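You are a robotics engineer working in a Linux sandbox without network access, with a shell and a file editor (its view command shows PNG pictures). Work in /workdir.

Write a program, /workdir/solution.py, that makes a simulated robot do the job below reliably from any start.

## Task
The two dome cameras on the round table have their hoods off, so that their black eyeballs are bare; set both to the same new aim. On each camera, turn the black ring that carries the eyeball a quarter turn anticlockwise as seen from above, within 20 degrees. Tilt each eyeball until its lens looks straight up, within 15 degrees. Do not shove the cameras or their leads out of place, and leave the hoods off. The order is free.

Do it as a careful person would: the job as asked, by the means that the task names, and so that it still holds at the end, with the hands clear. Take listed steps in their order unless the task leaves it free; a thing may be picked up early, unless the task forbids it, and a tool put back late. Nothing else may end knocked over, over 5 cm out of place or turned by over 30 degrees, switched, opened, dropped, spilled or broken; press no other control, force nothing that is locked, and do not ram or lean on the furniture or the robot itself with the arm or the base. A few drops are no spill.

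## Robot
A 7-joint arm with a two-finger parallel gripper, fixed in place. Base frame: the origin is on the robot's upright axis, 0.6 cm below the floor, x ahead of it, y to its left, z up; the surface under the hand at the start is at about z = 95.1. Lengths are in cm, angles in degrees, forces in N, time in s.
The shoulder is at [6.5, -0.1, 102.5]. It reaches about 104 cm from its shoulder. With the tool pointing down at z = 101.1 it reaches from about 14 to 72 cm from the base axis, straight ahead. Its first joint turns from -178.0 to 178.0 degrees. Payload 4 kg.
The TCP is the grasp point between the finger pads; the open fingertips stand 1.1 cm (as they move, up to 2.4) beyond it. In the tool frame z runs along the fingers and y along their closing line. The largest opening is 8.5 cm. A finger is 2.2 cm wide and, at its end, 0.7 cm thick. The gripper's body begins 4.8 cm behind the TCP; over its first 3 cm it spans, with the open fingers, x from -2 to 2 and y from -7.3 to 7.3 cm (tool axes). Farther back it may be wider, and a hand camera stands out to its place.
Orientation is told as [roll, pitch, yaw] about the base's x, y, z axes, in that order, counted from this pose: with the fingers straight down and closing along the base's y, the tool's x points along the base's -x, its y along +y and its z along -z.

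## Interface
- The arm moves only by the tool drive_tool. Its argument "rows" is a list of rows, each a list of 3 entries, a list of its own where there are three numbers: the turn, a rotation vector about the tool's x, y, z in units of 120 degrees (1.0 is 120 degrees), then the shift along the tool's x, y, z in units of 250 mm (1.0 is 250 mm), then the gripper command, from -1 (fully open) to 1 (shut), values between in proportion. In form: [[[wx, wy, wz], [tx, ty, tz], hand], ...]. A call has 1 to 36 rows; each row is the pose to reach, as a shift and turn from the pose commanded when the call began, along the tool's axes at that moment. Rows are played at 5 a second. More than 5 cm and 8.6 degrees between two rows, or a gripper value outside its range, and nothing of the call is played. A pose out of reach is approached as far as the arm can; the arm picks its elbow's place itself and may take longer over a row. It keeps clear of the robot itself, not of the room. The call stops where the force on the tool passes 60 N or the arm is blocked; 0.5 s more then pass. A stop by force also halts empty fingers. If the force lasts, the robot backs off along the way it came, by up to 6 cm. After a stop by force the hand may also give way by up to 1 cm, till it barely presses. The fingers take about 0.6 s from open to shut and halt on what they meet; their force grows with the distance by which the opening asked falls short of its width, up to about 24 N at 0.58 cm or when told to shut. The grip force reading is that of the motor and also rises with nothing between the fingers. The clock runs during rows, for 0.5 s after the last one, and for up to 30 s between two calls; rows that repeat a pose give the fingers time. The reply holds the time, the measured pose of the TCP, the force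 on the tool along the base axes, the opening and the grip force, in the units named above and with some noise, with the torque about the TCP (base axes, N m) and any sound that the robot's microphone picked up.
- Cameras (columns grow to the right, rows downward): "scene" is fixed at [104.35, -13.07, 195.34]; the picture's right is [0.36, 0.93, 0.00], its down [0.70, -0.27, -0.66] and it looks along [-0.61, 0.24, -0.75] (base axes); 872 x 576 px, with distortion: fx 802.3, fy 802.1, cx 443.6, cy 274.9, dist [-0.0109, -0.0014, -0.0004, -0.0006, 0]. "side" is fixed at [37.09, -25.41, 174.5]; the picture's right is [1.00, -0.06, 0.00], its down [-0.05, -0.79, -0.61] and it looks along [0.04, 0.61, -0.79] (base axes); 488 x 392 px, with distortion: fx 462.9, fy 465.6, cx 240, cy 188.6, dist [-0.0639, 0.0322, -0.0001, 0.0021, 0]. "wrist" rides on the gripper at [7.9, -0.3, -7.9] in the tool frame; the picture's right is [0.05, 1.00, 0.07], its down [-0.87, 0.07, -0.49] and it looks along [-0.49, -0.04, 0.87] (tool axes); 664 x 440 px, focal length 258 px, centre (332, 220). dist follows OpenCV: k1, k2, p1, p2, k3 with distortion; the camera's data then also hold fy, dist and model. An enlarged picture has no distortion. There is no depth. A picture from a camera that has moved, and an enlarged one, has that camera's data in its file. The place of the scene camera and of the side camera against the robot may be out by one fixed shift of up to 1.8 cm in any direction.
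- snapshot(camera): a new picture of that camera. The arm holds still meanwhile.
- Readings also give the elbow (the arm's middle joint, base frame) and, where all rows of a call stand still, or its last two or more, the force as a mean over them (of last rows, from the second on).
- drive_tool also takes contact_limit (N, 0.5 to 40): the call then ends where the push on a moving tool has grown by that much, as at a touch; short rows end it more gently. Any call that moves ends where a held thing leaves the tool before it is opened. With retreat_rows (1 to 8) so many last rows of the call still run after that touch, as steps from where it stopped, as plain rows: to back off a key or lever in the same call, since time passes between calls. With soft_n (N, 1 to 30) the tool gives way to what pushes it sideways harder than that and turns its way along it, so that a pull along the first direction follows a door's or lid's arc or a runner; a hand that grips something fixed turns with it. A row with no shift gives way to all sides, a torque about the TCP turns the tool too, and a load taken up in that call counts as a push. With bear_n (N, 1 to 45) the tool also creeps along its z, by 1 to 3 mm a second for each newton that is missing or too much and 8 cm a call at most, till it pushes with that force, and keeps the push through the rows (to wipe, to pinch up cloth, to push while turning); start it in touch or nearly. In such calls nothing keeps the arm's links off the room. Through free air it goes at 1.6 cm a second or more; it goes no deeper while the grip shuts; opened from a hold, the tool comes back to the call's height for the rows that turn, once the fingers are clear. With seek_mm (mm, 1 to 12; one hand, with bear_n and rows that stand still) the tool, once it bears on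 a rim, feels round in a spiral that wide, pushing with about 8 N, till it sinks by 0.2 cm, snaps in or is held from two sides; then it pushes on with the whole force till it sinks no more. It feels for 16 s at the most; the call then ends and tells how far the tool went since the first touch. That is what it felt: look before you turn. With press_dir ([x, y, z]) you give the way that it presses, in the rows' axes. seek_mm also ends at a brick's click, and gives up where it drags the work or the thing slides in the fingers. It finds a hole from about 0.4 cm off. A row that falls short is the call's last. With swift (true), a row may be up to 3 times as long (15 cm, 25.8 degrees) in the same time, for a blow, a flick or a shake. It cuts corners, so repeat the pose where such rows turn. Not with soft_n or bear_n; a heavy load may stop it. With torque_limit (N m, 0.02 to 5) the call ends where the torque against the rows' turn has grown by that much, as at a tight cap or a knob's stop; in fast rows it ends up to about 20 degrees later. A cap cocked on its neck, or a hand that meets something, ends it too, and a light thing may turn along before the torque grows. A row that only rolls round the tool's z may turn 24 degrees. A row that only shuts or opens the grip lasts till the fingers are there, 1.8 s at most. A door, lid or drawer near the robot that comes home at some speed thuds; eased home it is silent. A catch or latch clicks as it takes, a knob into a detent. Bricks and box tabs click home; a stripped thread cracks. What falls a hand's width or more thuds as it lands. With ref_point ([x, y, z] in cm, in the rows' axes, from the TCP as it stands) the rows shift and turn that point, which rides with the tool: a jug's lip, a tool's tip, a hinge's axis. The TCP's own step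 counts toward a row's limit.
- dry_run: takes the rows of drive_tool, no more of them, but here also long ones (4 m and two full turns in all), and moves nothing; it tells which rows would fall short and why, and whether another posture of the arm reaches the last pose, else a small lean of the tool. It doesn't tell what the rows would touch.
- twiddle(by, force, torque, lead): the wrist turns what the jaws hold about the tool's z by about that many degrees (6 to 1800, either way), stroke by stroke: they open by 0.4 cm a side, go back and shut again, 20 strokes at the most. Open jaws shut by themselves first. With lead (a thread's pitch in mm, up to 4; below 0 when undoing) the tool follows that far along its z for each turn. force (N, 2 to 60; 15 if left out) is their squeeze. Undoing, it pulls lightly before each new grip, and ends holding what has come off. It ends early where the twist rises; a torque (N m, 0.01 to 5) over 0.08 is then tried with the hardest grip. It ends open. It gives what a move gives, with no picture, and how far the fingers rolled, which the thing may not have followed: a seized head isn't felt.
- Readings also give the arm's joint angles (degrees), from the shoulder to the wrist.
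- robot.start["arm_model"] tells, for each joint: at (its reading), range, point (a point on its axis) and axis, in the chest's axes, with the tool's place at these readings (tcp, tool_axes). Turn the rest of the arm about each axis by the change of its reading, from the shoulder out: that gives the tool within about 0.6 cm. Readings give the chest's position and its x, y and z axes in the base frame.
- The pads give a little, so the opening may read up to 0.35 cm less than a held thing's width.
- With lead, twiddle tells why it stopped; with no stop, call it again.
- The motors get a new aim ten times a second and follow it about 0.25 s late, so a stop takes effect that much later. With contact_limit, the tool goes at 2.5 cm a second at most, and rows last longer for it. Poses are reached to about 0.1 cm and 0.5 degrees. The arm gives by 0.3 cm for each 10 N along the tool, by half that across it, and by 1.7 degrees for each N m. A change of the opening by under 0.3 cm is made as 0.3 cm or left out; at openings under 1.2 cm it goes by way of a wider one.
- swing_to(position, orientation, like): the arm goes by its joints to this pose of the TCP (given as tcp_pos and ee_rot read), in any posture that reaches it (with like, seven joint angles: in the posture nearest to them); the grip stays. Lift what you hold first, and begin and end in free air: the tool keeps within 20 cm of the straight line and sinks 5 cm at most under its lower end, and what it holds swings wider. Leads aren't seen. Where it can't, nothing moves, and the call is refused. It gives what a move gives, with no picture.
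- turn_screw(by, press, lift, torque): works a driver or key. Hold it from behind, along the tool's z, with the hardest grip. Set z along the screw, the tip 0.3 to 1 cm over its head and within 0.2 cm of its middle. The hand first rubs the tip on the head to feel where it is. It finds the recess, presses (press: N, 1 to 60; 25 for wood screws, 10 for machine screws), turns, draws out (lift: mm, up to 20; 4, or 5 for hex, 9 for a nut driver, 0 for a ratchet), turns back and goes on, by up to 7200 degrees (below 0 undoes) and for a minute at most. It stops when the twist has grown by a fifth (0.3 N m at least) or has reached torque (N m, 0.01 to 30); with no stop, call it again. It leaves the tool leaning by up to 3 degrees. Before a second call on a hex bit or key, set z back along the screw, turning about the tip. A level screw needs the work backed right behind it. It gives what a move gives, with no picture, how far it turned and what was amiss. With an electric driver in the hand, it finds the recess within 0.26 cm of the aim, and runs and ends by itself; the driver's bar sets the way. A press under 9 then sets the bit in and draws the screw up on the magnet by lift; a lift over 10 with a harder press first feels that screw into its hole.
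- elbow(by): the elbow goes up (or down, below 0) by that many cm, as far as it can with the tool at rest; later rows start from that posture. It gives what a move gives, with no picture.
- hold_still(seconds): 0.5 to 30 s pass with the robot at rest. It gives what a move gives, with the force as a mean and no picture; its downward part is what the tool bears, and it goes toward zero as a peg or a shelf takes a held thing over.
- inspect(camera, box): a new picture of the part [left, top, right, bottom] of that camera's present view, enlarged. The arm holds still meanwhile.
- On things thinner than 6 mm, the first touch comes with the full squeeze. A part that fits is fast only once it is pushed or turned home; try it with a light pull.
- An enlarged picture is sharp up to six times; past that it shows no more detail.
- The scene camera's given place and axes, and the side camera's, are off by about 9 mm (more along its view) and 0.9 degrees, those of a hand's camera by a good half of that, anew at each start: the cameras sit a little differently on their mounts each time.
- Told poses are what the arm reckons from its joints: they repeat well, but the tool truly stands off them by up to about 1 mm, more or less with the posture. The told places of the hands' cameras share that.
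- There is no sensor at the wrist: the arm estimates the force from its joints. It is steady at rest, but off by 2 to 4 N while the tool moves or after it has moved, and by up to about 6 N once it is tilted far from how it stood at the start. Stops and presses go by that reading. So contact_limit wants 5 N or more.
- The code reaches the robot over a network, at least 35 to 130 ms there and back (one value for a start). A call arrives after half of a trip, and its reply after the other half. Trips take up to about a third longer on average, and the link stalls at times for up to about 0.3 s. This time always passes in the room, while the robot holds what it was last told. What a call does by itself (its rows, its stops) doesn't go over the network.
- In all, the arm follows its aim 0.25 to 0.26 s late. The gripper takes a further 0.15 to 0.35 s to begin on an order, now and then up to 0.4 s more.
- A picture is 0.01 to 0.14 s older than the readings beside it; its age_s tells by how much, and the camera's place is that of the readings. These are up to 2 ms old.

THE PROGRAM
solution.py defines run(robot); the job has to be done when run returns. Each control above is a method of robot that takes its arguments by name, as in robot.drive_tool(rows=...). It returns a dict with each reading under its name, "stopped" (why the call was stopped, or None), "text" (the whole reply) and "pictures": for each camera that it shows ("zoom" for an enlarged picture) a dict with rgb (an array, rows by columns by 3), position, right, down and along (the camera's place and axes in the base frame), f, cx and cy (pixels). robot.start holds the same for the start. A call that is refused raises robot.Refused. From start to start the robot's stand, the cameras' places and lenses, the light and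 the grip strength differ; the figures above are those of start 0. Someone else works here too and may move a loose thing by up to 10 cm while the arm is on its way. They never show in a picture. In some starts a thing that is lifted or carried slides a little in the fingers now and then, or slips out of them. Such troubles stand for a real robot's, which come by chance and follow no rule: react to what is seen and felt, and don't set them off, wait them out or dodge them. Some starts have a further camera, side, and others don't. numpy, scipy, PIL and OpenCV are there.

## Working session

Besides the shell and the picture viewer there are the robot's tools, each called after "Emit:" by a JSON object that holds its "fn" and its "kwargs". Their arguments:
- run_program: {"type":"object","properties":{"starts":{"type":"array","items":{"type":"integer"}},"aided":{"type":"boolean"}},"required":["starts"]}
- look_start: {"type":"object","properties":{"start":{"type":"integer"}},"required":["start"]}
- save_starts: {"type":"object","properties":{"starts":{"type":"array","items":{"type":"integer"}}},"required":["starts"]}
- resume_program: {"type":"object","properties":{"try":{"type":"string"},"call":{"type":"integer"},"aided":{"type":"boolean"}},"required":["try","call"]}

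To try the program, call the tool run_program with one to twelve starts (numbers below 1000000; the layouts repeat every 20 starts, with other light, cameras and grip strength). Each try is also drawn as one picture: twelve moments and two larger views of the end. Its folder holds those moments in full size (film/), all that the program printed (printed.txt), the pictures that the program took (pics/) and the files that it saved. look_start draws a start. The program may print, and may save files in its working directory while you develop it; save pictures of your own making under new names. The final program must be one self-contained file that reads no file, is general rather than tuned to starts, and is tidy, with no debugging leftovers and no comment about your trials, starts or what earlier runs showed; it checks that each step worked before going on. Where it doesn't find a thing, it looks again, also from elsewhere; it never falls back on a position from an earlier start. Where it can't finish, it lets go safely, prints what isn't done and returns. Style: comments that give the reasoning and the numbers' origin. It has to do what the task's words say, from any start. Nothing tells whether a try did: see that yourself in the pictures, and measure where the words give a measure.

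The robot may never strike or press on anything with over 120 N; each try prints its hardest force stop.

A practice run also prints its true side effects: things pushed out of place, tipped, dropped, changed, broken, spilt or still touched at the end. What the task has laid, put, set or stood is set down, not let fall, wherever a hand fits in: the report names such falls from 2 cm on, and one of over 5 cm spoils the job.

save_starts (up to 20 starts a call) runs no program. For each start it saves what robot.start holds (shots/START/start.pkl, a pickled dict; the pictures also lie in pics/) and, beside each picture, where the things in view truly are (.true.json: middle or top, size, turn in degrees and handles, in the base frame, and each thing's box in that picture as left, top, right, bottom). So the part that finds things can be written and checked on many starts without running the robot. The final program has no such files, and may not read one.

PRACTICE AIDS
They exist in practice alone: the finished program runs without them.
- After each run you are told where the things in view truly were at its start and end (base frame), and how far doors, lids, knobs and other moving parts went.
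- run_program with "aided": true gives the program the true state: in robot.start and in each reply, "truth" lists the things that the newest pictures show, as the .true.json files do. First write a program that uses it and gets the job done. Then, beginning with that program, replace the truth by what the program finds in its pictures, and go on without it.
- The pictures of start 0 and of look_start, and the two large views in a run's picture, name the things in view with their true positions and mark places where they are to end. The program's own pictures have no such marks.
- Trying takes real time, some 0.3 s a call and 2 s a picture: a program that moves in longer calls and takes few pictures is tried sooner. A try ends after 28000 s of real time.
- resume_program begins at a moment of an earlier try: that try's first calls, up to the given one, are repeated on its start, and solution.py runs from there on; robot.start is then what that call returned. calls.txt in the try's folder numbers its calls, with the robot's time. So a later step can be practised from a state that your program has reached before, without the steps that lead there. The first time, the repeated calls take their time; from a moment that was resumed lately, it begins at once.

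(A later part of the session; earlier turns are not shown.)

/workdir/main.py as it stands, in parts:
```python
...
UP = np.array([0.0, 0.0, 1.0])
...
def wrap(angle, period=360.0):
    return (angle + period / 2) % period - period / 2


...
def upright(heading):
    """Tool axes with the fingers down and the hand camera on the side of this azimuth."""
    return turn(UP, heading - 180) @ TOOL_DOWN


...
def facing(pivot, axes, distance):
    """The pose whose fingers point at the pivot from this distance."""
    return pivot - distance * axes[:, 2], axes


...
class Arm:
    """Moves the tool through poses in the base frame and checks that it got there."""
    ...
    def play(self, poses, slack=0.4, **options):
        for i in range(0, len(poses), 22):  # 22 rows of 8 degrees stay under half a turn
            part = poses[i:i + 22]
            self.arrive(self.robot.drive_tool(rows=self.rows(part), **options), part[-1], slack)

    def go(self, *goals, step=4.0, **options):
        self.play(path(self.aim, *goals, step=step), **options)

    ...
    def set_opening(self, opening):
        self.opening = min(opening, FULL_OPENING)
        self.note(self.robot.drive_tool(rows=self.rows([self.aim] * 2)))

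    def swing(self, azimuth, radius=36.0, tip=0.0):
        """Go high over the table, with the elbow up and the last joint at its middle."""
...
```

Emit:
{"fn": "run_program", "kwargs": {"starts": [6,8,10,5]}}

```text
start 6: the program ran to its end; ended at 176 s after 104 calls; force stops 0; side effects: none; picture: runs/007_start6/film.png
truly, at the start (base frame, cm): second dome camera eyeball middle [65.4, 20.7, 98.9], turned to 40.0 degrees (shut 0.0, open 75.0); second dome camera pan ring middle [65.4, 20.7, 95.9], turned to 0.0 degrees (shut -175.0, open 175.0); first dome camera eyeball middle [45.9, 28.2, 98.9], turned to 40.0 degrees (shut 0.0, open 75.0); first dome camera pan ring middle [45.9, 28.2, 95.9], turned to 0.0 degrees (shut -175.0, open 175.0); first camera lead middle [31.9, 24.5, 94.3]; first camera lead splitter middle [26.4, 17.8, 94.5], turned 13.0 degrees; first camera power tail middle [30.7, 14.4, 94.4]; first dome camera lens barrel middle [45.8, 26.5, 101.0], turned to -168.8 degrees (shut -175.0, open 175.0); first camera network tail middle [31.4, 13.0, 94.6]; first camera power socket middle [37.3, 13.9, 94.5], turned 92.0 degrees; first dome camera middle [45.9, 28.2, 94.8], turned -2.0 degrees; first camera network socket middle [40.0, 11.4, 95.0], turned 90.0 degrees; mounting screw middle [34.0, 5.1, 94.4], turned -104.0 degrees; wall anchor middle [34.0, 4.2, 94.5], turned 79.0 degrees; screw bag middle [34.0, 3.7, 94.6]; mounting screw middle [33.9, 3.4, 94.4], turned -91.0 degrees
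truly, at the end (base frame, cm): second dome camera eyeball middle [65.3, 20.7, 98.9], turned to 3.5 degrees (shut 0.0, open 75.0); second dome camera pan ring middle [65.3, 20.7, 95.9], turned to 87.2 degrees (shut -175.0, open 175.0); first dome camera eyeball middle [45.9, 28.3, 98.9], turned to 3.3 degrees (shut 0.0, open 75.0); first dome camera pan ring middle [45.9, 28.3, 95.9], turned to 91.6 degrees (shut -175.0, open 175.0); first dome camera lens barrel middle [46.1, 28.4, 101.6], turned to -168.8 degrees (shut -175.0, open 175.0); second dome camera lens barrel middle [65.4, 20.7, 101.6], turned to 118.4 degrees (shut -175.0, open 175.0); first camera network socket middle [40.0, 11.4, 95.0], turned 90.0 degrees; gland bag middle [45.4, 4.1, 95.2]; cable gland middle [45.5, 3.7, 95.1], turned -116.0 degrees; gland nut middle [42.8, 5.0, 95.0], turned -116.0 degrees; first camera power socket middle [37.3, 13.9, 94.5], turned 92.0 degrees; second dome camera reset button middle [63.6, 16.9, 95.4], slid to -0.0 (shut 0.0, open 0.1); drill template middle [57.5, 4.4, 94.0], its own corners [[52.2, -2.8, 94.1], [65.2, -0.3, 94.0], [62.9, 11.6, 94.0], [49.9, 9.2, 94.0]], 100% lying open; first dome camera middle [45.9, 28.3, 94.8], turned 13.0 degrees; second camera network socket middle [59.5, 26.4, 95.1], turned 4.0 degrees; first camera network tail middle [31.4, 13.0, 94.6]
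truly, parts that move: second dome camera eyeball turns from 0 (shut) to 75 (open) degrees: 40 at the start, 3.5 to 40.2 on the way, 3.5 at the end; second dome camera pan ring turns from -175 (shut) to 175 (open) degrees: 0 at the start, -0.4 to 87.2 on the way, 87.2 at the end; first dome camera eyeball turns from 0 (shut) to 75 (open) degrees: 40 at the start, 3.3 to 40.2 on the way, 3.3 at the end; first dome camera pan ring turns from -175 (shut) to 175 (open) degrees: 0 at the start, 0 to 91.6 on the way, 91.6 at the end; first dome camera lens barrel turns from -175 (shut) to 175 (open) degrees: -168.8 at the start, -168.8 to -168.8 on the way, -168.8 at the end; first dome camera reset button slides from 0 (shut) to 1 (open) mm: -0 at the start, -0 to -0 on the way, -0 at the end; second dome camera lens barrel turns from -175 (shut) to 175 (open) degrees: 118.4 at the start, 118.4 to 118.4 on the way, 118.4 at the end; second dome camera reset button slides from 0 (shut) to 1 (open) mm: -0 at the start, -0 to -0 on the way, -0 at the end
Done: dome camera at (46, 28), ring turned by 92 degrees, lens 2 degrees from straight up.
Done: dome camera at (65, 21), ring turned by 86 degrees, lens 2 degrees from straight up.

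start 8: the program ran to its end; ended at 215 s after 119 calls; force stops 0; side effects: none; picture: runs/007_start8/film.png
truly, at the start (base frame, cm): second dome camera eyeball middle [40.0, -4.6, 100.2], turned to 40.0 degrees (shut 0.0, open 75.0); second dome camera pan ring middle [40.0, -4.6, 97.1], turned to 0.0 degrees (shut -175.0, open 175.0); first dome camera eyeball middle [51.2, -22.2, 100.2], turned to 40.0 degrees (shut 0.0, open 75.0); first dome camera pan ring middle [51.2, -22.2, 97.1], turned to 0.0 degrees (shut -175.0, open 175.0); second camera power tail middle [33.1, -14.4, 95.7]; second camera power socket middle [38.1, -17.3, 95.7], turned 71.0 degrees; second camera network tail middle [35.9, -14.5, 95.8]; second camera lead splitter middle [29.4, -9.7, 95.8], turned 36.0 degrees; first dome camera lens barrel middle [52.3, -20.9, 102.3], turned to -57.8 degrees (shut -175.0, open 175.0); second camera network socket middle [43.5, -15.0, 96.3], turned 116.0 degrees; second dome camera lens barrel middle [41.1, -3.2, 102.3], turned to -172.5 degrees (shut -175.0, open 175.0); first dome camera middle [51.2, -22.2, 96.0], turned 141.0 degrees; second dome camera middle [40.0, -4.6, 96.0], turned 141.0 degrees; second camera lead middle [30.9, -0.3, 95.6]
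truly, at the end (base frame, cm): second dome camera eyeball middle [40.0, -4.6, 100.2], turned to 2.9 degrees (shut 0.0, open 75.0); second dome camera pan ring middle [40.0, -4.6, 97.1], turned to 95.0 degrees (shut -175.0, open 175.0); first dome camera eyeball middle [51.1, -22.2, 100.2], turned to 2.1 degrees (shut 0.0, open 75.0); first dome camera pan ring middle [51.1, -22.2, 97.1], turned to 89.6 degrees (shut -175.0, open 175.0); first dome camera lens barrel middle [51.0, -22.2, 102.9], turned to -57.8 degrees (shut -175.0, open 175.0); first dome camera middle [51.1, -22.2, 96.0], turned 160.0 degrees; second camera network socket middle [43.5, -15.0, 96.3], turned 116.0 degrees; second camera power socket middle [38.1, -17.3, 95.7], turned 71.0 degrees; second dome camera lens barrel middle [39.9, -4.5, 102.9], turned to -172.5 degrees (shut -175.0, open 175.0); second camera network tail middle [35.9, -14.5, 95.8]; second camera power tail middle [33.1, -14.4, 95.7]; second dome camera middle [40.0, -4.6, 96.0], turned 144.0 degrees; second camera lead splitter middle [29.4, -9.7, 95.8], turned 36.0 degrees; first camera lead middle [64.8, -26.2, 95.6]; first camera power socket middle [66.8, -16.0, 95.7], turned -125.0 degrees; first camera network socket middle [65.9, -12.3, 96.3], turned -127.0 degrees
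truly, parts that move: second dome camera eyeball turns from 0 (shut) to 75 (open) degrees: 40 at the start, 2.9 to 40.1 on the way, 2.9 at the end; second dome camera pan ring turns from -175 (shut) to 175 (open) degrees: 0 at the start, 0 to 95 on the way, 95 at the end; first dome camera eyeball turns from 0 (shut) to 75 (open) degrees: 40 at the start, 2.1 to 40.1 on the way, 2.1 at the end; first dome camera pan ring turns from -175 (shut) to 175 (open) degrees: 0 at the start, 0 to 89.7 on the way, 89.6 at the end; first dome camera lens barrel turns from -175 (shut) to 175 (open) degrees: -57.8 at the start, -57.8 to -57.8 on the way, -57.8 at the end; second dome camera lens barrel turns from -175 (shut) to 175 (open) degrees: -172.5 at the start, -172.5 to -172.5 on the way, -172.5 at the end; second dome camera reset button slides from 0 (shut) to 1 (open) mm: -0 at the start, -0 to -0 on the way, -0 at the end; first dome camera reset button slides from 0 (shut) to 1 (open) mm: -0 at the start, -0 to -0 on the way, -0 at the end
Done: dome camera at (40, -5), ring turned by 94 degrees, lens 2 degrees from straight up.
Done: dome camera at (51, -22), ring turned by 90 degrees, lens 2 degrees from straight up.

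start 10: the program ran to its end; ended at 199 s after 108 calls; force stops 0; side effects: none; picture: runs/007_start10/film.png
truly, at the start (base frame, cm): second dome camera eyeball middle [39.3, 10.1, 99.8], turned to 40.0 degrees (shut 0.0, open 75.0); second dome camera pan ring middle [39.3, 10.1, 96.7], turned to 0.0 degrees (shut -175.0, open 175.0); first dome camera eyeball middle [58.3, 1.3, 99.8], turned to 40.0 degrees (shut 0.0, open 75.0); first dome camera pan ring middle [58.3, 1.3, 96.7], turned to 0.0 degrees (shut -175.0, open 175.0); second dome camera lens barrel middle [39.5, 11.8, 101.8], turned to -168.9 degrees (shut -175.0, open 175.0); second camera network tail middle [40.5, -0.6, 95.7]; second dome camera middle [39.3, 10.1, 95.6], turned 174.0 degrees; second camera lead splitter middle [33.1, -0.1, 95.3], turned 67.0 degrees; second camera network socket middle [45.9, 4.1, 95.9], turned 143.0 degrees; second camera power tail middle [38.7, -2.2, 95.3]; second camera power socket middle [44.5, -1.9, 95.3], turned 105.0 degrees; second camera lead middle [29.4, 8.8, 95.1]; first dome camera lens barrel middle [58.5, 3.0, 101.8], turned to 26.8 degrees (shut -175.0, open 175.0); first dome camera middle [58.3, 1.3, 95.6], turned 174.0 degrees; drill template middle [48.3, 25.8, 94.9], its own corners [[54.1, 32.7, 94.9], [41.0, 31.1, 94.8], [42.4, 19.0, 94.9], [55.5, 20.6, 94.8]], 100% lying open; star key middle [36.8, 27.7, 95.0], turned -89.0 degrees
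truly, at the end (base frame, cm): second dome camera eyeball middle [39.2, 10.1, 99.8], turned to 2.0 degrees (shut 0.0, open 75.0); second dome camera pan ring middle [39.2, 10.1, 96.7], turned to 85.0 degrees (shut -175.0, open 175.0); first dome camera eyeball middle [58.3, 1.4, 99.8], turned to 2.0 degrees (shut 0.0, open 75.0); first dome camera pan ring middle [58.3, 1.4, 96.7], turned to 88.2 degrees (shut -175.0, open 175.0); first dome camera lens barrel middle [58.2, 1.4, 102.5], turned to 26.8 degrees (shut -175.0, open 175.0); second dome camera lens barrel middle [39.1, 10.1, 102.5], turned to -168.9 degrees (shut -175.0, open 175.0); second camera power socket middle [44.5, -1.9, 95.3], turned 105.0 degrees; second camera network socket middle [45.9, 4.1, 95.9], turned 143.0 degrees; first dome camera middle [58.3, 1.4, 95.6], turned -165.0 degrees; second camera network tail middle [40.5, -0.6, 95.7]; second camera power tail middle [38.7, -2.2, 95.3]; second dome camera middle [39.2, 10.1, 95.6], turned 179.0 degrees; second camera lead splitter middle [33.1, -0.1, 95.3], turned 67.0 degrees; first camera lead middle [71.8, 6.3, 95.1]; first camera network socket middle [65.2, 17.6, 95.8], turned -86.0 degrees; second camera lead middle [29.0, 8.5, 95.1]
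truly, parts that move: second dome camera eyeball turns from 0 (shut) to 75 (open) degrees: 40 at the start, 2 to 40 on the way, 2 at the end; second dome camera pan ring turns from -175 (shut) to 175 (open) degrees: 0 at the start, -0.1 to 85 on the way, 85 at the end; first dome camera eyeball turns from 0 (shut) to 75 (open) degrees: 40 at the start, 2 to 40 on the way, 2 at the end; first dome camera pan ring turns from -175 (shut) to 175 (open) degrees: 0 at the start, 0 to 88.2 on the way, 88.2 at the end; second dome camera lens barrel turns from -175 (shut) to 175 (open) degrees: -168.9 at the start, -168.9 to -168.9 on the way, -168.9 at the end; first dome camera lens barrel turns from -175 (shut) to 175 (open) degrees: 26.8 at the start, 26.8 to 26.8 on the way, 26.8 at the end; second dome camera reset button slides from 0 (shut) to 1 (open) mm: -0 at the start, -0 to -0 on the way, -0 at the end; first dome camera reset button slides from 0 (shut) to 1 (open) mm: -0 at the start, -0 to -0 on the way, -0 at the end
Done: dome camera at (39, 10), ring turned by 85 degrees, lens 1 degrees from straight up.
Done: dome camera at (58, 1), ring turned by 88 degrees, lens 2 degrees from straight up.

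start 5: the program ran to its end; ended at 240 s after 130 calls; force stops 0; side effects: none; picture: runs/007_start5/film.png
truly, at the start (base frame, cm): second dome camera eyeball middle [30.1, 24.3, 98.5], turned to 40.0 degrees (shut 0.0, open 75.0); second dome camera pan ring middle [30.1, 24.3, 95.4], turned to 0.0 degrees (shut -175.0, open 175.0); first dome camera eyeball middle [50.5, 20.1, 98.5], turned to 40.0 degrees (shut 0.0, open 75.0); first dome camera pan ring middle [50.5, 20.1, 95.4], turned to 0.0 degrees (shut -175.0, open 175.0); second camera power socket middle [38.1, 14.2, 94.0], turned 117.0 degrees; second camera power tail middle [32.3, 12.5, 94.0]; second dome camera lens barrel middle [29.9, 26.0, 100.6], turned to 144.0 degrees (shut -175.0, open 175.0); second camera network tail middle [34.1, 15.0, 94.1]; first dome camera lens barrel middle [50.3, 21.8, 100.6], turned to 160.3 degrees (shut -175.0, open 175.0); second camera lead splitter middle [26.4, 13.1, 94.0], turned 82.0 degrees; second camera network socket middle [37.5, 21.0, 94.6], turned -173.0 degrees; second dome camera middle [30.1, 24.3, 94.3], turned -173.0 degrees; first dome camera middle [50.5, 20.1, 94.3], turned -173.0 degrees; second dome camera reset button middle [31.3, 28.2, 95.0], slid to -0.0 (shut 0.0, open 0.1); second camera lead middle [20.7, 20.7, 93.9]; first camera lead middle [63.7, 25.9, 93.9]
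truly, at the end (base frame, cm): second dome camera eyeball middle [29.9, 24.4, 98.5], turned to 3.0 degrees (shut 0.0, open 75.0); second dome camera pan ring middle [29.9, 24.4, 95.4], turned to 85.4 degrees (shut -175.0, open 175.0); first dome camera eyeball middle [50.5, 20.3, 98.5], turned to 3.1 degrees (shut 0.0, open 75.0); first dome camera pan ring middle [50.5, 20.3, 95.4], turned to 89.3 degrees (shut -175.0, open 175.0); first dome camera lens barrel middle [50.4, 20.2, 101.2], turned to 160.3 degrees (shut -175.0, open 175.0); second dome camera lens barrel middle [29.8, 24.3, 101.2], turned to 144.0 degrees (shut -175.0, open 175.0); first dome camera reset button middle [52.3, 24.0, 95.0], slid to -0.0 (shut 0.0, open 0.1); first dome camera middle [50.5, 20.3, 94.3], turned -121.0 degrees; second camera network socket middle [37.3, 20.7, 94.6], turned -165.0 degrees; second camera power socket middle [38.8, 14.4, 94.0], turned 129.0 degrees; second camera network tail middle [34.8, 14.1, 94.1]; second camera power tail middle [33.6, 11.4, 94.0]; second dome camera middle [29.9, 24.4, 94.3], turned -142.0 degrees; first camera lead middle [59.0, 30.7, 93.9]; second dome camera reset button middle [29.0, 28.4, 95.0], slid to -0.0 (shut 0.0, open 0.1); first camera network socket middle [53.4, 37.7, 94.6], turned -53.0 degrees
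truly, parts that move: second dome camera eyeball turns from 0 (shut) to 75 (open) degrees: 40 at the start, 3 to 40 on the way, 3 at the end; second dome camera pan ring turns from -175 (shut) to 175 (open) degrees: 0 at the start, -0.5 to 85.4 on the way, 85.4 at the end; first dome camera eyeball turns from 0 (shut) to 75 (open) degrees: 40 at the start, 3.1 to 40 on the way, 3.1 at the end; first dome camera pan ring turns from -175 (shut) to 175 (open) degrees: 0 at the start, 0 to 89.3 on the way, 89.3 at the end; second dome camera lens barrel turns from -175 (shut) to 175 (open) degrees: 144 at the start, 144 to 144 on the way, 144 at the end; first dome camera lens barrel turns from -175 (shut) to 175 (open) degrees: 160.3 at the start, 160.3 to 160.3 on the way, 160.3 at the end; second dome camera reset button slides from 0 (shut) to 1 (open) mm: -0 at the start, -0 to -0 on the way, -0 at the end; first dome camera reset button slides from 0 (shut) to 1 (open) mm: -0 at the start, -0 to -0 on the way, -0 at the end
Done: dome camera at (30, 24), ring turned by 85 degrees, lens 2 degrees from straight up.
Done: dome camera at (50, 20), ring turned by 90 degrees, lens 3 degrees from straight up.
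```

```bash
cd /workdir; for s in 5 8; do echo == $s; grep -E "fit_rim|read_angles|make_stroke|find_bosses|find_again" runs/007_start$s/log.txt | cut -c1-150; done;  grep -B7 "make_stroke pan" runs/007_start5/log.txt | cut -c1-110 | head -20
```

```text
== 5
fit_rim [[29.93, 24.35, 95.14], 4.99, [0.47, 0.29, -0.22, 0.29, -0.23, 0.69]]
find_bosses 12.0 3.42
find_bosses 11.5 4.49
read_angles [29.95 24.31 98.69] turned 0.0 tilt 38.9 az 96.5
make_stroke tilt
find_bosses 12.5 3.41
read_angles [29.87 24.42 98.69] turned -1.0 tilt 2.5 az 96.5
make_stroke pan
find_bosses 38.5 3.32
find_bosses 38.5 3.28
find_bosses 38.5 3.36
find_bosses 38.5 3.13
find_bosses 38.5 3.22
read_angles [29.81 24.39 98.69] turned 64.5 tilt 2.5 az 188.0
make_stroke pan
find_bosses 43.0 3.21
read_angles [29.83 24.37 98.69] turned 85.0 tilt 1.7 az 213.0
fit_rim [[50.4, 20.18, 94.97], 4.98, [0.36, 0.17, -0.06, 0.25, 0.08, 0.23]]
find_bosses 72.0 3.52
find_bosses 72.5 3.36
read_angles [50.41 20.17 98.5 ] turned 0.0 tilt 39.1 az 97.0
make_stroke tilt
find_bosses 72.0 3.50
read_angles [50.36 20.3  98.5 ] turned 1.0 tilt 2.5 az 97.5
make_stroke pan
find_bosses 116.0 3.40
find_bosses 116.0 5.12
find_bosses 116.0 3.35
find_bosses 116.0 3.13
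find_bosses 115.5 3.31
read_angles [50.35 20.34 98.5 ] turned 46.5 tilt 2.5 az 186.5
make_stroke pan
find_bosses 4.0 3.22
read_angles [50.33 20.39 98.5 ] turned 81.0 tilt 2.7 az 229.5
make_stroke pan
find_bosses 4.5 3.09
read_angles [50.34 20.46 98.5 ] turned 90.0 tilt 2.8 az 239.0
== 8
fit_rim [[40.05, -4.57, 96.68], 5.0, [0.28, 0.18, 0.66, -0.12, -0.11, 0.53]]
find_bosses 85.5 3.40
find_bosses 85.5 4.38
read_angles [ 40.01  -4.6  100.23] turned 0.0 tilt 39.0 az 51.0
make_stroke tilt
find_bosses 85.5 3.42
read_angles [ 40.05  -4.57 100.23] turned 0.0 tilt 2.7 az 51.0
make_stroke pan
find_bosses 94.0 3.26
find_bosses 94.5 3.67
find_bosses 94.0 3.29
find_bosses 94.0 3.17
find_bosses 94.0 4.96
read_angles [ 40.04  -4.62 100.23] turned 81.5 tilt 2.5 az 141.0
make_stroke pan
find_bosses 89.5 3.21
read_angles [ 40.01  -4.68 100.23] turned 94.5 tilt 1.7 az 149.5
fit_rim [[51.21, -22.24, 96.51], 5.08, [0.16, 0.11, 0.44, -0.12, 0.26, 0.08]]
find_bosses 26.0 3.62
find_bosses 26.0 3.44
read_angles [ 51.16 -22.31 100.12] turned 0.0 tilt 40.0 az 51.0
make_stroke tilt
find_bosses 26.5 3.56
read_angles [ 51.1  -22.24 100.12] turned 0.0 tilt 1.8 az 51.5
make_stroke pan
find_bosses 45.0 4.73
find_bosses 45.0 3.41
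find_bosses 45.5 3.44
find_bosses 45.0 3.52
find_bosses 45.0 3.32
read_angles [ 51.17 -22.21 100.12] turned 71.5 tilt 1.8 az 141.5
make_stroke pan
find_bosses 45.0 3.20
read_angles [ 51.16 -22.19 100.12] turned 90.0 tilt 1.6 az 160.0
note 61.0 [29.88, 24.35, 99.74] [0.0, 0.3, 96.8] [0.7, 1.2, 1.7] 8.51 0.0 [51.1, 7.8, 6.4, 107.6, -0.7, 64.9, 
note 62.3 [29.88, 24.35, 99.75] [0.0, 0.3, 96.3] [1.4, 0.5, 1.1] 6.51 0.0 [51.2, 7.8, 6.4, 107.6, -0.7, 64.9, 
note 63.7 [29.86, 24.36, 99.79] [0.0, 0.3, 96.3] [-0.6, -0.4, 1.6] 6.28 90.1 [51.2, 7.8, 6.4, 107.5, -0.7, 64.
note 68.7 [29.87, 24.45, 99.78] [0.0, 0.4, 171.6] [-4.0, -0.4, 14.7] 6.28 90.4 [43.8, 7.8, -2.1, 107.5, 0.7, 6
note 70.7 [29.92, 24.43, 99.79] [0.1, 0.3, -172.4] [2.2, 0.4, -0.7] 6.28 89.5 [42.1, 7.9, -4.0, 107.5, 0.9, 64
note 72.0 [29.88, 24.35, 99.8] [0.4, 0.0, -172.4] [0.6, -0.5, -0.2] 8.51 0.1 [42.2, 8.1, -4.0, 107.2, 1.0, 65.
note 73.6 [29.88, 24.43, 105.74] [-0.3, 0.1, -172.4] [0.4, -0.6, -1.2] 8.51 0.1 [41.5, 5.0, -4.1, 99.3, 0.1, 7
make_stroke pan
--
find_rim ([29.78, 24.35, 95.14], 89)
note 94.3 [29.81, 24.38, 99.65] [0.0, -0.2, -171.9] [1.4, 0.1, 1.1] 8.51 0.0 [36.2, 8.3, -10.4, 107.4, 1.5, 64
note 95.7 [29.81, 24.38, 99.65] [-0.1, -0.2, -171.9] [1.3, 0.1, 1.1] 6.51 0.1 [36.2, 8.3, -10.4, 107.4, 1.5, 6
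note 97.2 [29.81, 24.36, 99.68] [0.0, -0.1, -172.0] [1.8, 0.3, 1.2] 6.28 90.1 [36.3, 8.3, -10.4, 107.3, 1.6, 6
note 100.4 [29.8, 24.35, 99.68] [0.0, -0.2, -146.6] [2.2, -0.1, 0.7] 6.28 89.9 [33.7, 8.5, -13.4, 107.2, 2.1, 
note 101.8 [29.81, 24.34, 99.68] [0.0, -0.2, -146.6] [1.8, 0.7, -0.3] 8.49 0.0 [33.7, 8.5, -13.3, 107.2, 2.1, 
note 103.3 [29.81, 24.4, 105.74] [0.0, 0.0, -146.6] [-0.3, 0.7, -0.7] 8.49 0.0 [33.3, 5.4, -13.4, 99.0, 1.3, 7
make_stroke pan
--
note 169.8 [50.38, 20.29, 99.55] [-0.1, 0.0, 98.0] [0.2, 0.4, 1.0] 8.51 0.1 [44.1, 28.2, 31.4, 82.1, -14.9, 73
note 171.2 [50.37, 20.29, 99.54] [-0.1, 0.0, 98.0] [0.4, 0.4, 1.2] 6.51 0.1 [44.1, 28.2, 31.4, 82.1, -14.9, 73
```

```bash
cd /workdir; cat > exp1.py <<'E'

def run(robot):
    arm=Arm(robot); last={}
    old=arm.note
    def note(r): old(r); last['o']=r
    arm.note=note
    def T(n,c='first'): return [t for t in last['o']['truth'] if t['name']==c+' dome camera'+n][0]
    arm.swing(20); last['o']=robot.snapshot(camera='wrist')
    P=np.array(T(' eyeball')['pivot'])
    def az(): a=T(' eyeball')['axis']; return np.degrees(np.arctan2(-a[0],a[1]))
    h=az()-180
    arm.go(facing(P,upright(h),7)); robot.snapshot(camera='wrist')
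    arm.go(facing(P,upright(h),1.1),step=1)
    for press,rate,grip in ((0,4,5),(0.45,4,5),(0.9,4,5),(0.45,1.5,5),(0.45,8,5),(0,4,6.15),(0.45,4,6.15),(0.9,4,6.15),(0.2,4,5)):
        out=[]
        for sg in (1,-1):
            P=np.array(T(' eyeball')['pivot']); h=h+wrap(az()-h,180)
            arm.go(facing(P,upright(h),1.1)); arm.set_opening(6.7); arm.set_opening(grip)
            p=P+UP*(1.1-press); arm.play([(p,upright(h))]*3,slack=2)
            r0=T(' pan ring')['now']; s=[]
            for k in range(3):
                n=int(np.ceil(30/rate)); arm.play([(p,upright(h+sg*30*(i+1)/n)) for i in range(n)],slack=2); h+=sg*30
                r=T(' pan ring')['now']; s.append('%.1f(%.0fN)'%(30-sg*(r-r0),last['o']['ft_force'][2])); r0=r
            g=last['o']['grasp_force']
            arm.play([facing(P,upright(h),1.1)]*2,slack=2); arm.set_opening(7.2); out.append(' '.join(s))
        print('press',press,'rate',rate,'grip',g,'slip',' | '.join(out))
    arm.set_opening(8.5); arm.go(facing(P,upright(h),9))
E
cat main.py exp1.py > solution.py
```

```text
(no output)
```

Emit:
{"fn": "run_program", "kwargs": {"starts": [5], "aided": true}}

```text
start 5: the program ran to its end; ended at 270 s after 169 calls; force stops 0; side effects: none; picture: runs/008_start5/film.png
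truly, at the start (base frame, cm): second dome camera eyeball middle [30.1, 24.3, 98.5], turned to 40.0 degrees (shut 0.0, open 75.0); second dome camera pan ring middle [30.1, 24.3, 95.4], turned to 0.0 degrees (shut -175.0, open 175.0); first dome camera eyeball middle [50.5, 20.1, 98.5], turned to 40.0 degrees (shut 0.0, open 75.0); first dome camera pan ring middle [50.5, 20.1, 95.4], turned to 0.0 degrees (shut -175.0, open 175.0); second camera power socket middle [38.1, 14.2, 94.0], turned 117.0 degrees; second camera power tail middle [32.3, 12.5, 94.0]; second dome camera lens barrel middle [29.9, 26.0, 100.6], turned to 144.0 degrees (shut -175.0, open 175.0); second camera network tail middle [34.1, 15.0, 94.1]; first dome camera lens barrel middle [50.3, 21.8, 100.6], turned to 160.3 degrees (shut -175.0, open 175.0); second camera lead splitter middle [26.4, 13.1, 94.0], turned 82.0 degrees; second camera network socket middle [37.5, 21.0, 94.6], turned -173.0 degrees; second dome camera middle [30.1, 24.3, 94.3], turned -173.0 degrees; first dome camera middle [50.5, 20.1, 94.3], turned -173.0 degrees; second dome camera reset button middle [31.3, 28.2, 95.0], slid to -0.0 (shut 0.0, open 0.1); second camera lead middle [20.7, 20.7, 93.9]; first camera lead middle [63.7, 25.9, 93.9]
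truly, at the end (base frame, cm): second dome camera eyeball middle [30.1, 24.3, 98.5], turned to 40.0 degrees (shut 0.0, open 75.0); second dome camera pan ring middle [30.1, 24.3, 95.4], turned to 0.0 degrees (shut -175.0, open 175.0); first dome camera eyeball middle [51.5, 19.8, 98.5], turned to 40.4 degrees (shut 0.0, open 75.0); first dome camera pan ring middle [51.5, 19.8, 95.4], turned to -0.9 degrees (shut -175.0, open 175.0); first dome camera lens barrel middle [51.3, 21.5, 100.5], turned to 160.3 degrees (shut -175.0, open 175.0); first dome camera reset button middle [55.5, 20.7, 95.0], slid to -0.0 (shut 0.0, open 0.1); first dome camera middle [51.5, 19.8, 94.3], turned -171.0 degrees; second camera network socket middle [37.5, 21.0, 94.6], turned -173.0 degrees; first camera lead middle [63.0, 27.8, 93.9]; second camera power socket middle [38.1, 14.2, 94.0], turned 117.0 degrees; first camera power socket middle [57.4, 36.2, 94.0], turned -57.0 degrees; second camera network tail middle [34.1, 15.0, 94.1]; first camera network socket middle [53.8, 38.0, 94.6], turned -64.0 degrees; second dome camera lens barrel middle [29.9, 26.0, 100.6], turned to 144.0 degrees (shut -175.0, open 175.0); second camera power tail middle [32.3, 12.5, 94.0]; second dome camera reset button middle [31.3, 28.2, 95.0], slid to -0.0 (shut 0.0, open 0.1)
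truly, parts that move: second dome camera eyeball turns from 0 (shut) to 75 (open) degrees: 40 at the start, 40 to 40 on the way, 40 at the end; second dome camera pan ring turns from -175 (shut) to 175 (open) degrees: 0 at the start, 0 to 0 on the way, 0 at the end; first dome camera eyeball turns from 0 (shut) to 75 (open) degrees: 40 at the start, 40 to 40.4 on the way, 40.4 at the end; first dome camera pan ring turns from -175 (shut) to 175 (open) degrees: 0 at the start, -7.6 to 86.5 on the way, -0.9 at the end; second dome camera lens barrel turns from -175 (shut) to 175 (open) degrees: 144 at the start, 144 to 144 on the way, 144 at the end; first dome camera lens barrel turns from -175 (shut) to 175 (open) degrees: 160.3 at the start, 160.3 to 160.3 on the way, 160.3 at the end; second dome camera reset button slides from 0 (shut) to 1 (open) mm: -0 at the start, -0 to -0 on the way, -0 at the end; first dome camera reset button slides from 0 (shut) to 1 (open) mm: -0 at the start, -0 to -0 on the way, -0 at the end
press 0 rate 4 grip 89.5 slip 23.2(0N) 26.8(1N) 27.2(0N) | 23.2(4N) 27.1(2N) 26.0(3N)
press 0.45 rate 4 grip 90.3 slip 6.8(9N) 6.3(5N) 4.8(9N) | 9.0(8N) 7.0(8N) 6.2(9N)
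press 0.9 rate 4 grip 89.9 slip 4.0(16N) 2.2(13N) 2.3(14N) | 6.3(12N) 3.2(18N) 2.4(16N)
press 0.45 rate 1.5 grip 89.7 slip 9.5(8N) 7.6(12N) 11.3(6N) | 15.8(11N) 5.0(10N) 3.3(8N)
press 0.45 rate 8 grip 89.8 slip 6.4(11N) 8.2(9N) 9.1(8N) | 5.7(6N) 6.7(5N) 3.6(10N)
press 0 rate 4 grip 8.8 slip 2.7(3N) 1.9(4N) 1.1(2N) | 3.8(1N) 3.2(0N) 2.9(1N)
press 0.45 rate 4 grip 9.4 slip 0.3(9N) 0.1(8N) -0.2(8N) | 0.0(9N) 0.3(9N) -0.1(9N)
press 0.9 rate 4 grip 11.0 slip 1.9(14N) 0.6(13N) 0.0(13N) | 0.4(14N) 0.1(13N) -0.3(13N)
press 0.2 rate 4 grip 89.7 slip 11.4(6N) 6.3(7N) 4.8(5N) | 15.8(4N) 8.5(3N) 3.9(4N)
```

```bash
cd /workdir; cat > exp1.py <<'E'

def run(robot):
    arm=Arm(robot); last={}
    old=arm.note
    def note(r): old(r); last['o']=r
    arm.note=note
    def T(n,c='first'): return [t for t in last['o']['truth'] if t['name']==c+' dome camera'+n][0]
    arm.swing(0,40,15); last['o']=robot.snapshot(camera='wrist')
    P=np.array(T(' eyeball')['pivot'])
    def az(): a=T(' eyeball')['axis']; return np.degrees(np.arctan2(-a[0],a[1]))
    h=-45+wrap(az()+45,180)
    arm.go(facing(P,upright(h),7)); robot.snapshot(camera='wrist')
    arm.go(facing(P,upright(h),1.1),step=1); sg=1
    for grip in (6.4,6.3,6.25,6.2,6.15,6.1,6.0,5.9,5.7,5.4,5.0,4.0):
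        press,rate=0.45,4
        P=np.array(T(' eyeball')['pivot']); h=h+wrap(az()-h,180)
        arm.go(facing(P,upright(h),1.1)); arm.set_opening(6.9); arm.set_opening(grip)
        s=['asked',grip,'w',last['o']['grip_width'],'F',last['o']['grasp_force']]
        if last['o']['grasp_force']>1.5:
            p=P+UP*(1.1-press); arm.play([(p,upright(h))]*3,slack=2)
            r0=T(' pan ring')['now']; a0=az()
            n=15; arm.play([(p,upright(h+sg*60*(i+1)/n)) for i in range(n)],slack=2); h+=sg*60
            r=T(' pan ring')['now']; s.append('ring %.1f base %.1f (%.0fN) w %.2f F %.1f sunk %.2f'%(sg*(r-r0),sg*(wrap(az()-a0)-r+r0),last['o']['ft_force'][2],last['o']['grip_width'],last['o']['grasp_force'],P[2]+1.1-arm.pose[0][2])); sg=-sg
            arm.play([facing(P,upright(h),1.1)]*2,slack=2)
        arm.set_opening(7.3)
        print(*s)
    arm.set_opening(8.5); arm.go(facing(P,upright(h),9))
E
cat main.py exp1.py > solution.py
```

```text
(no output)
```

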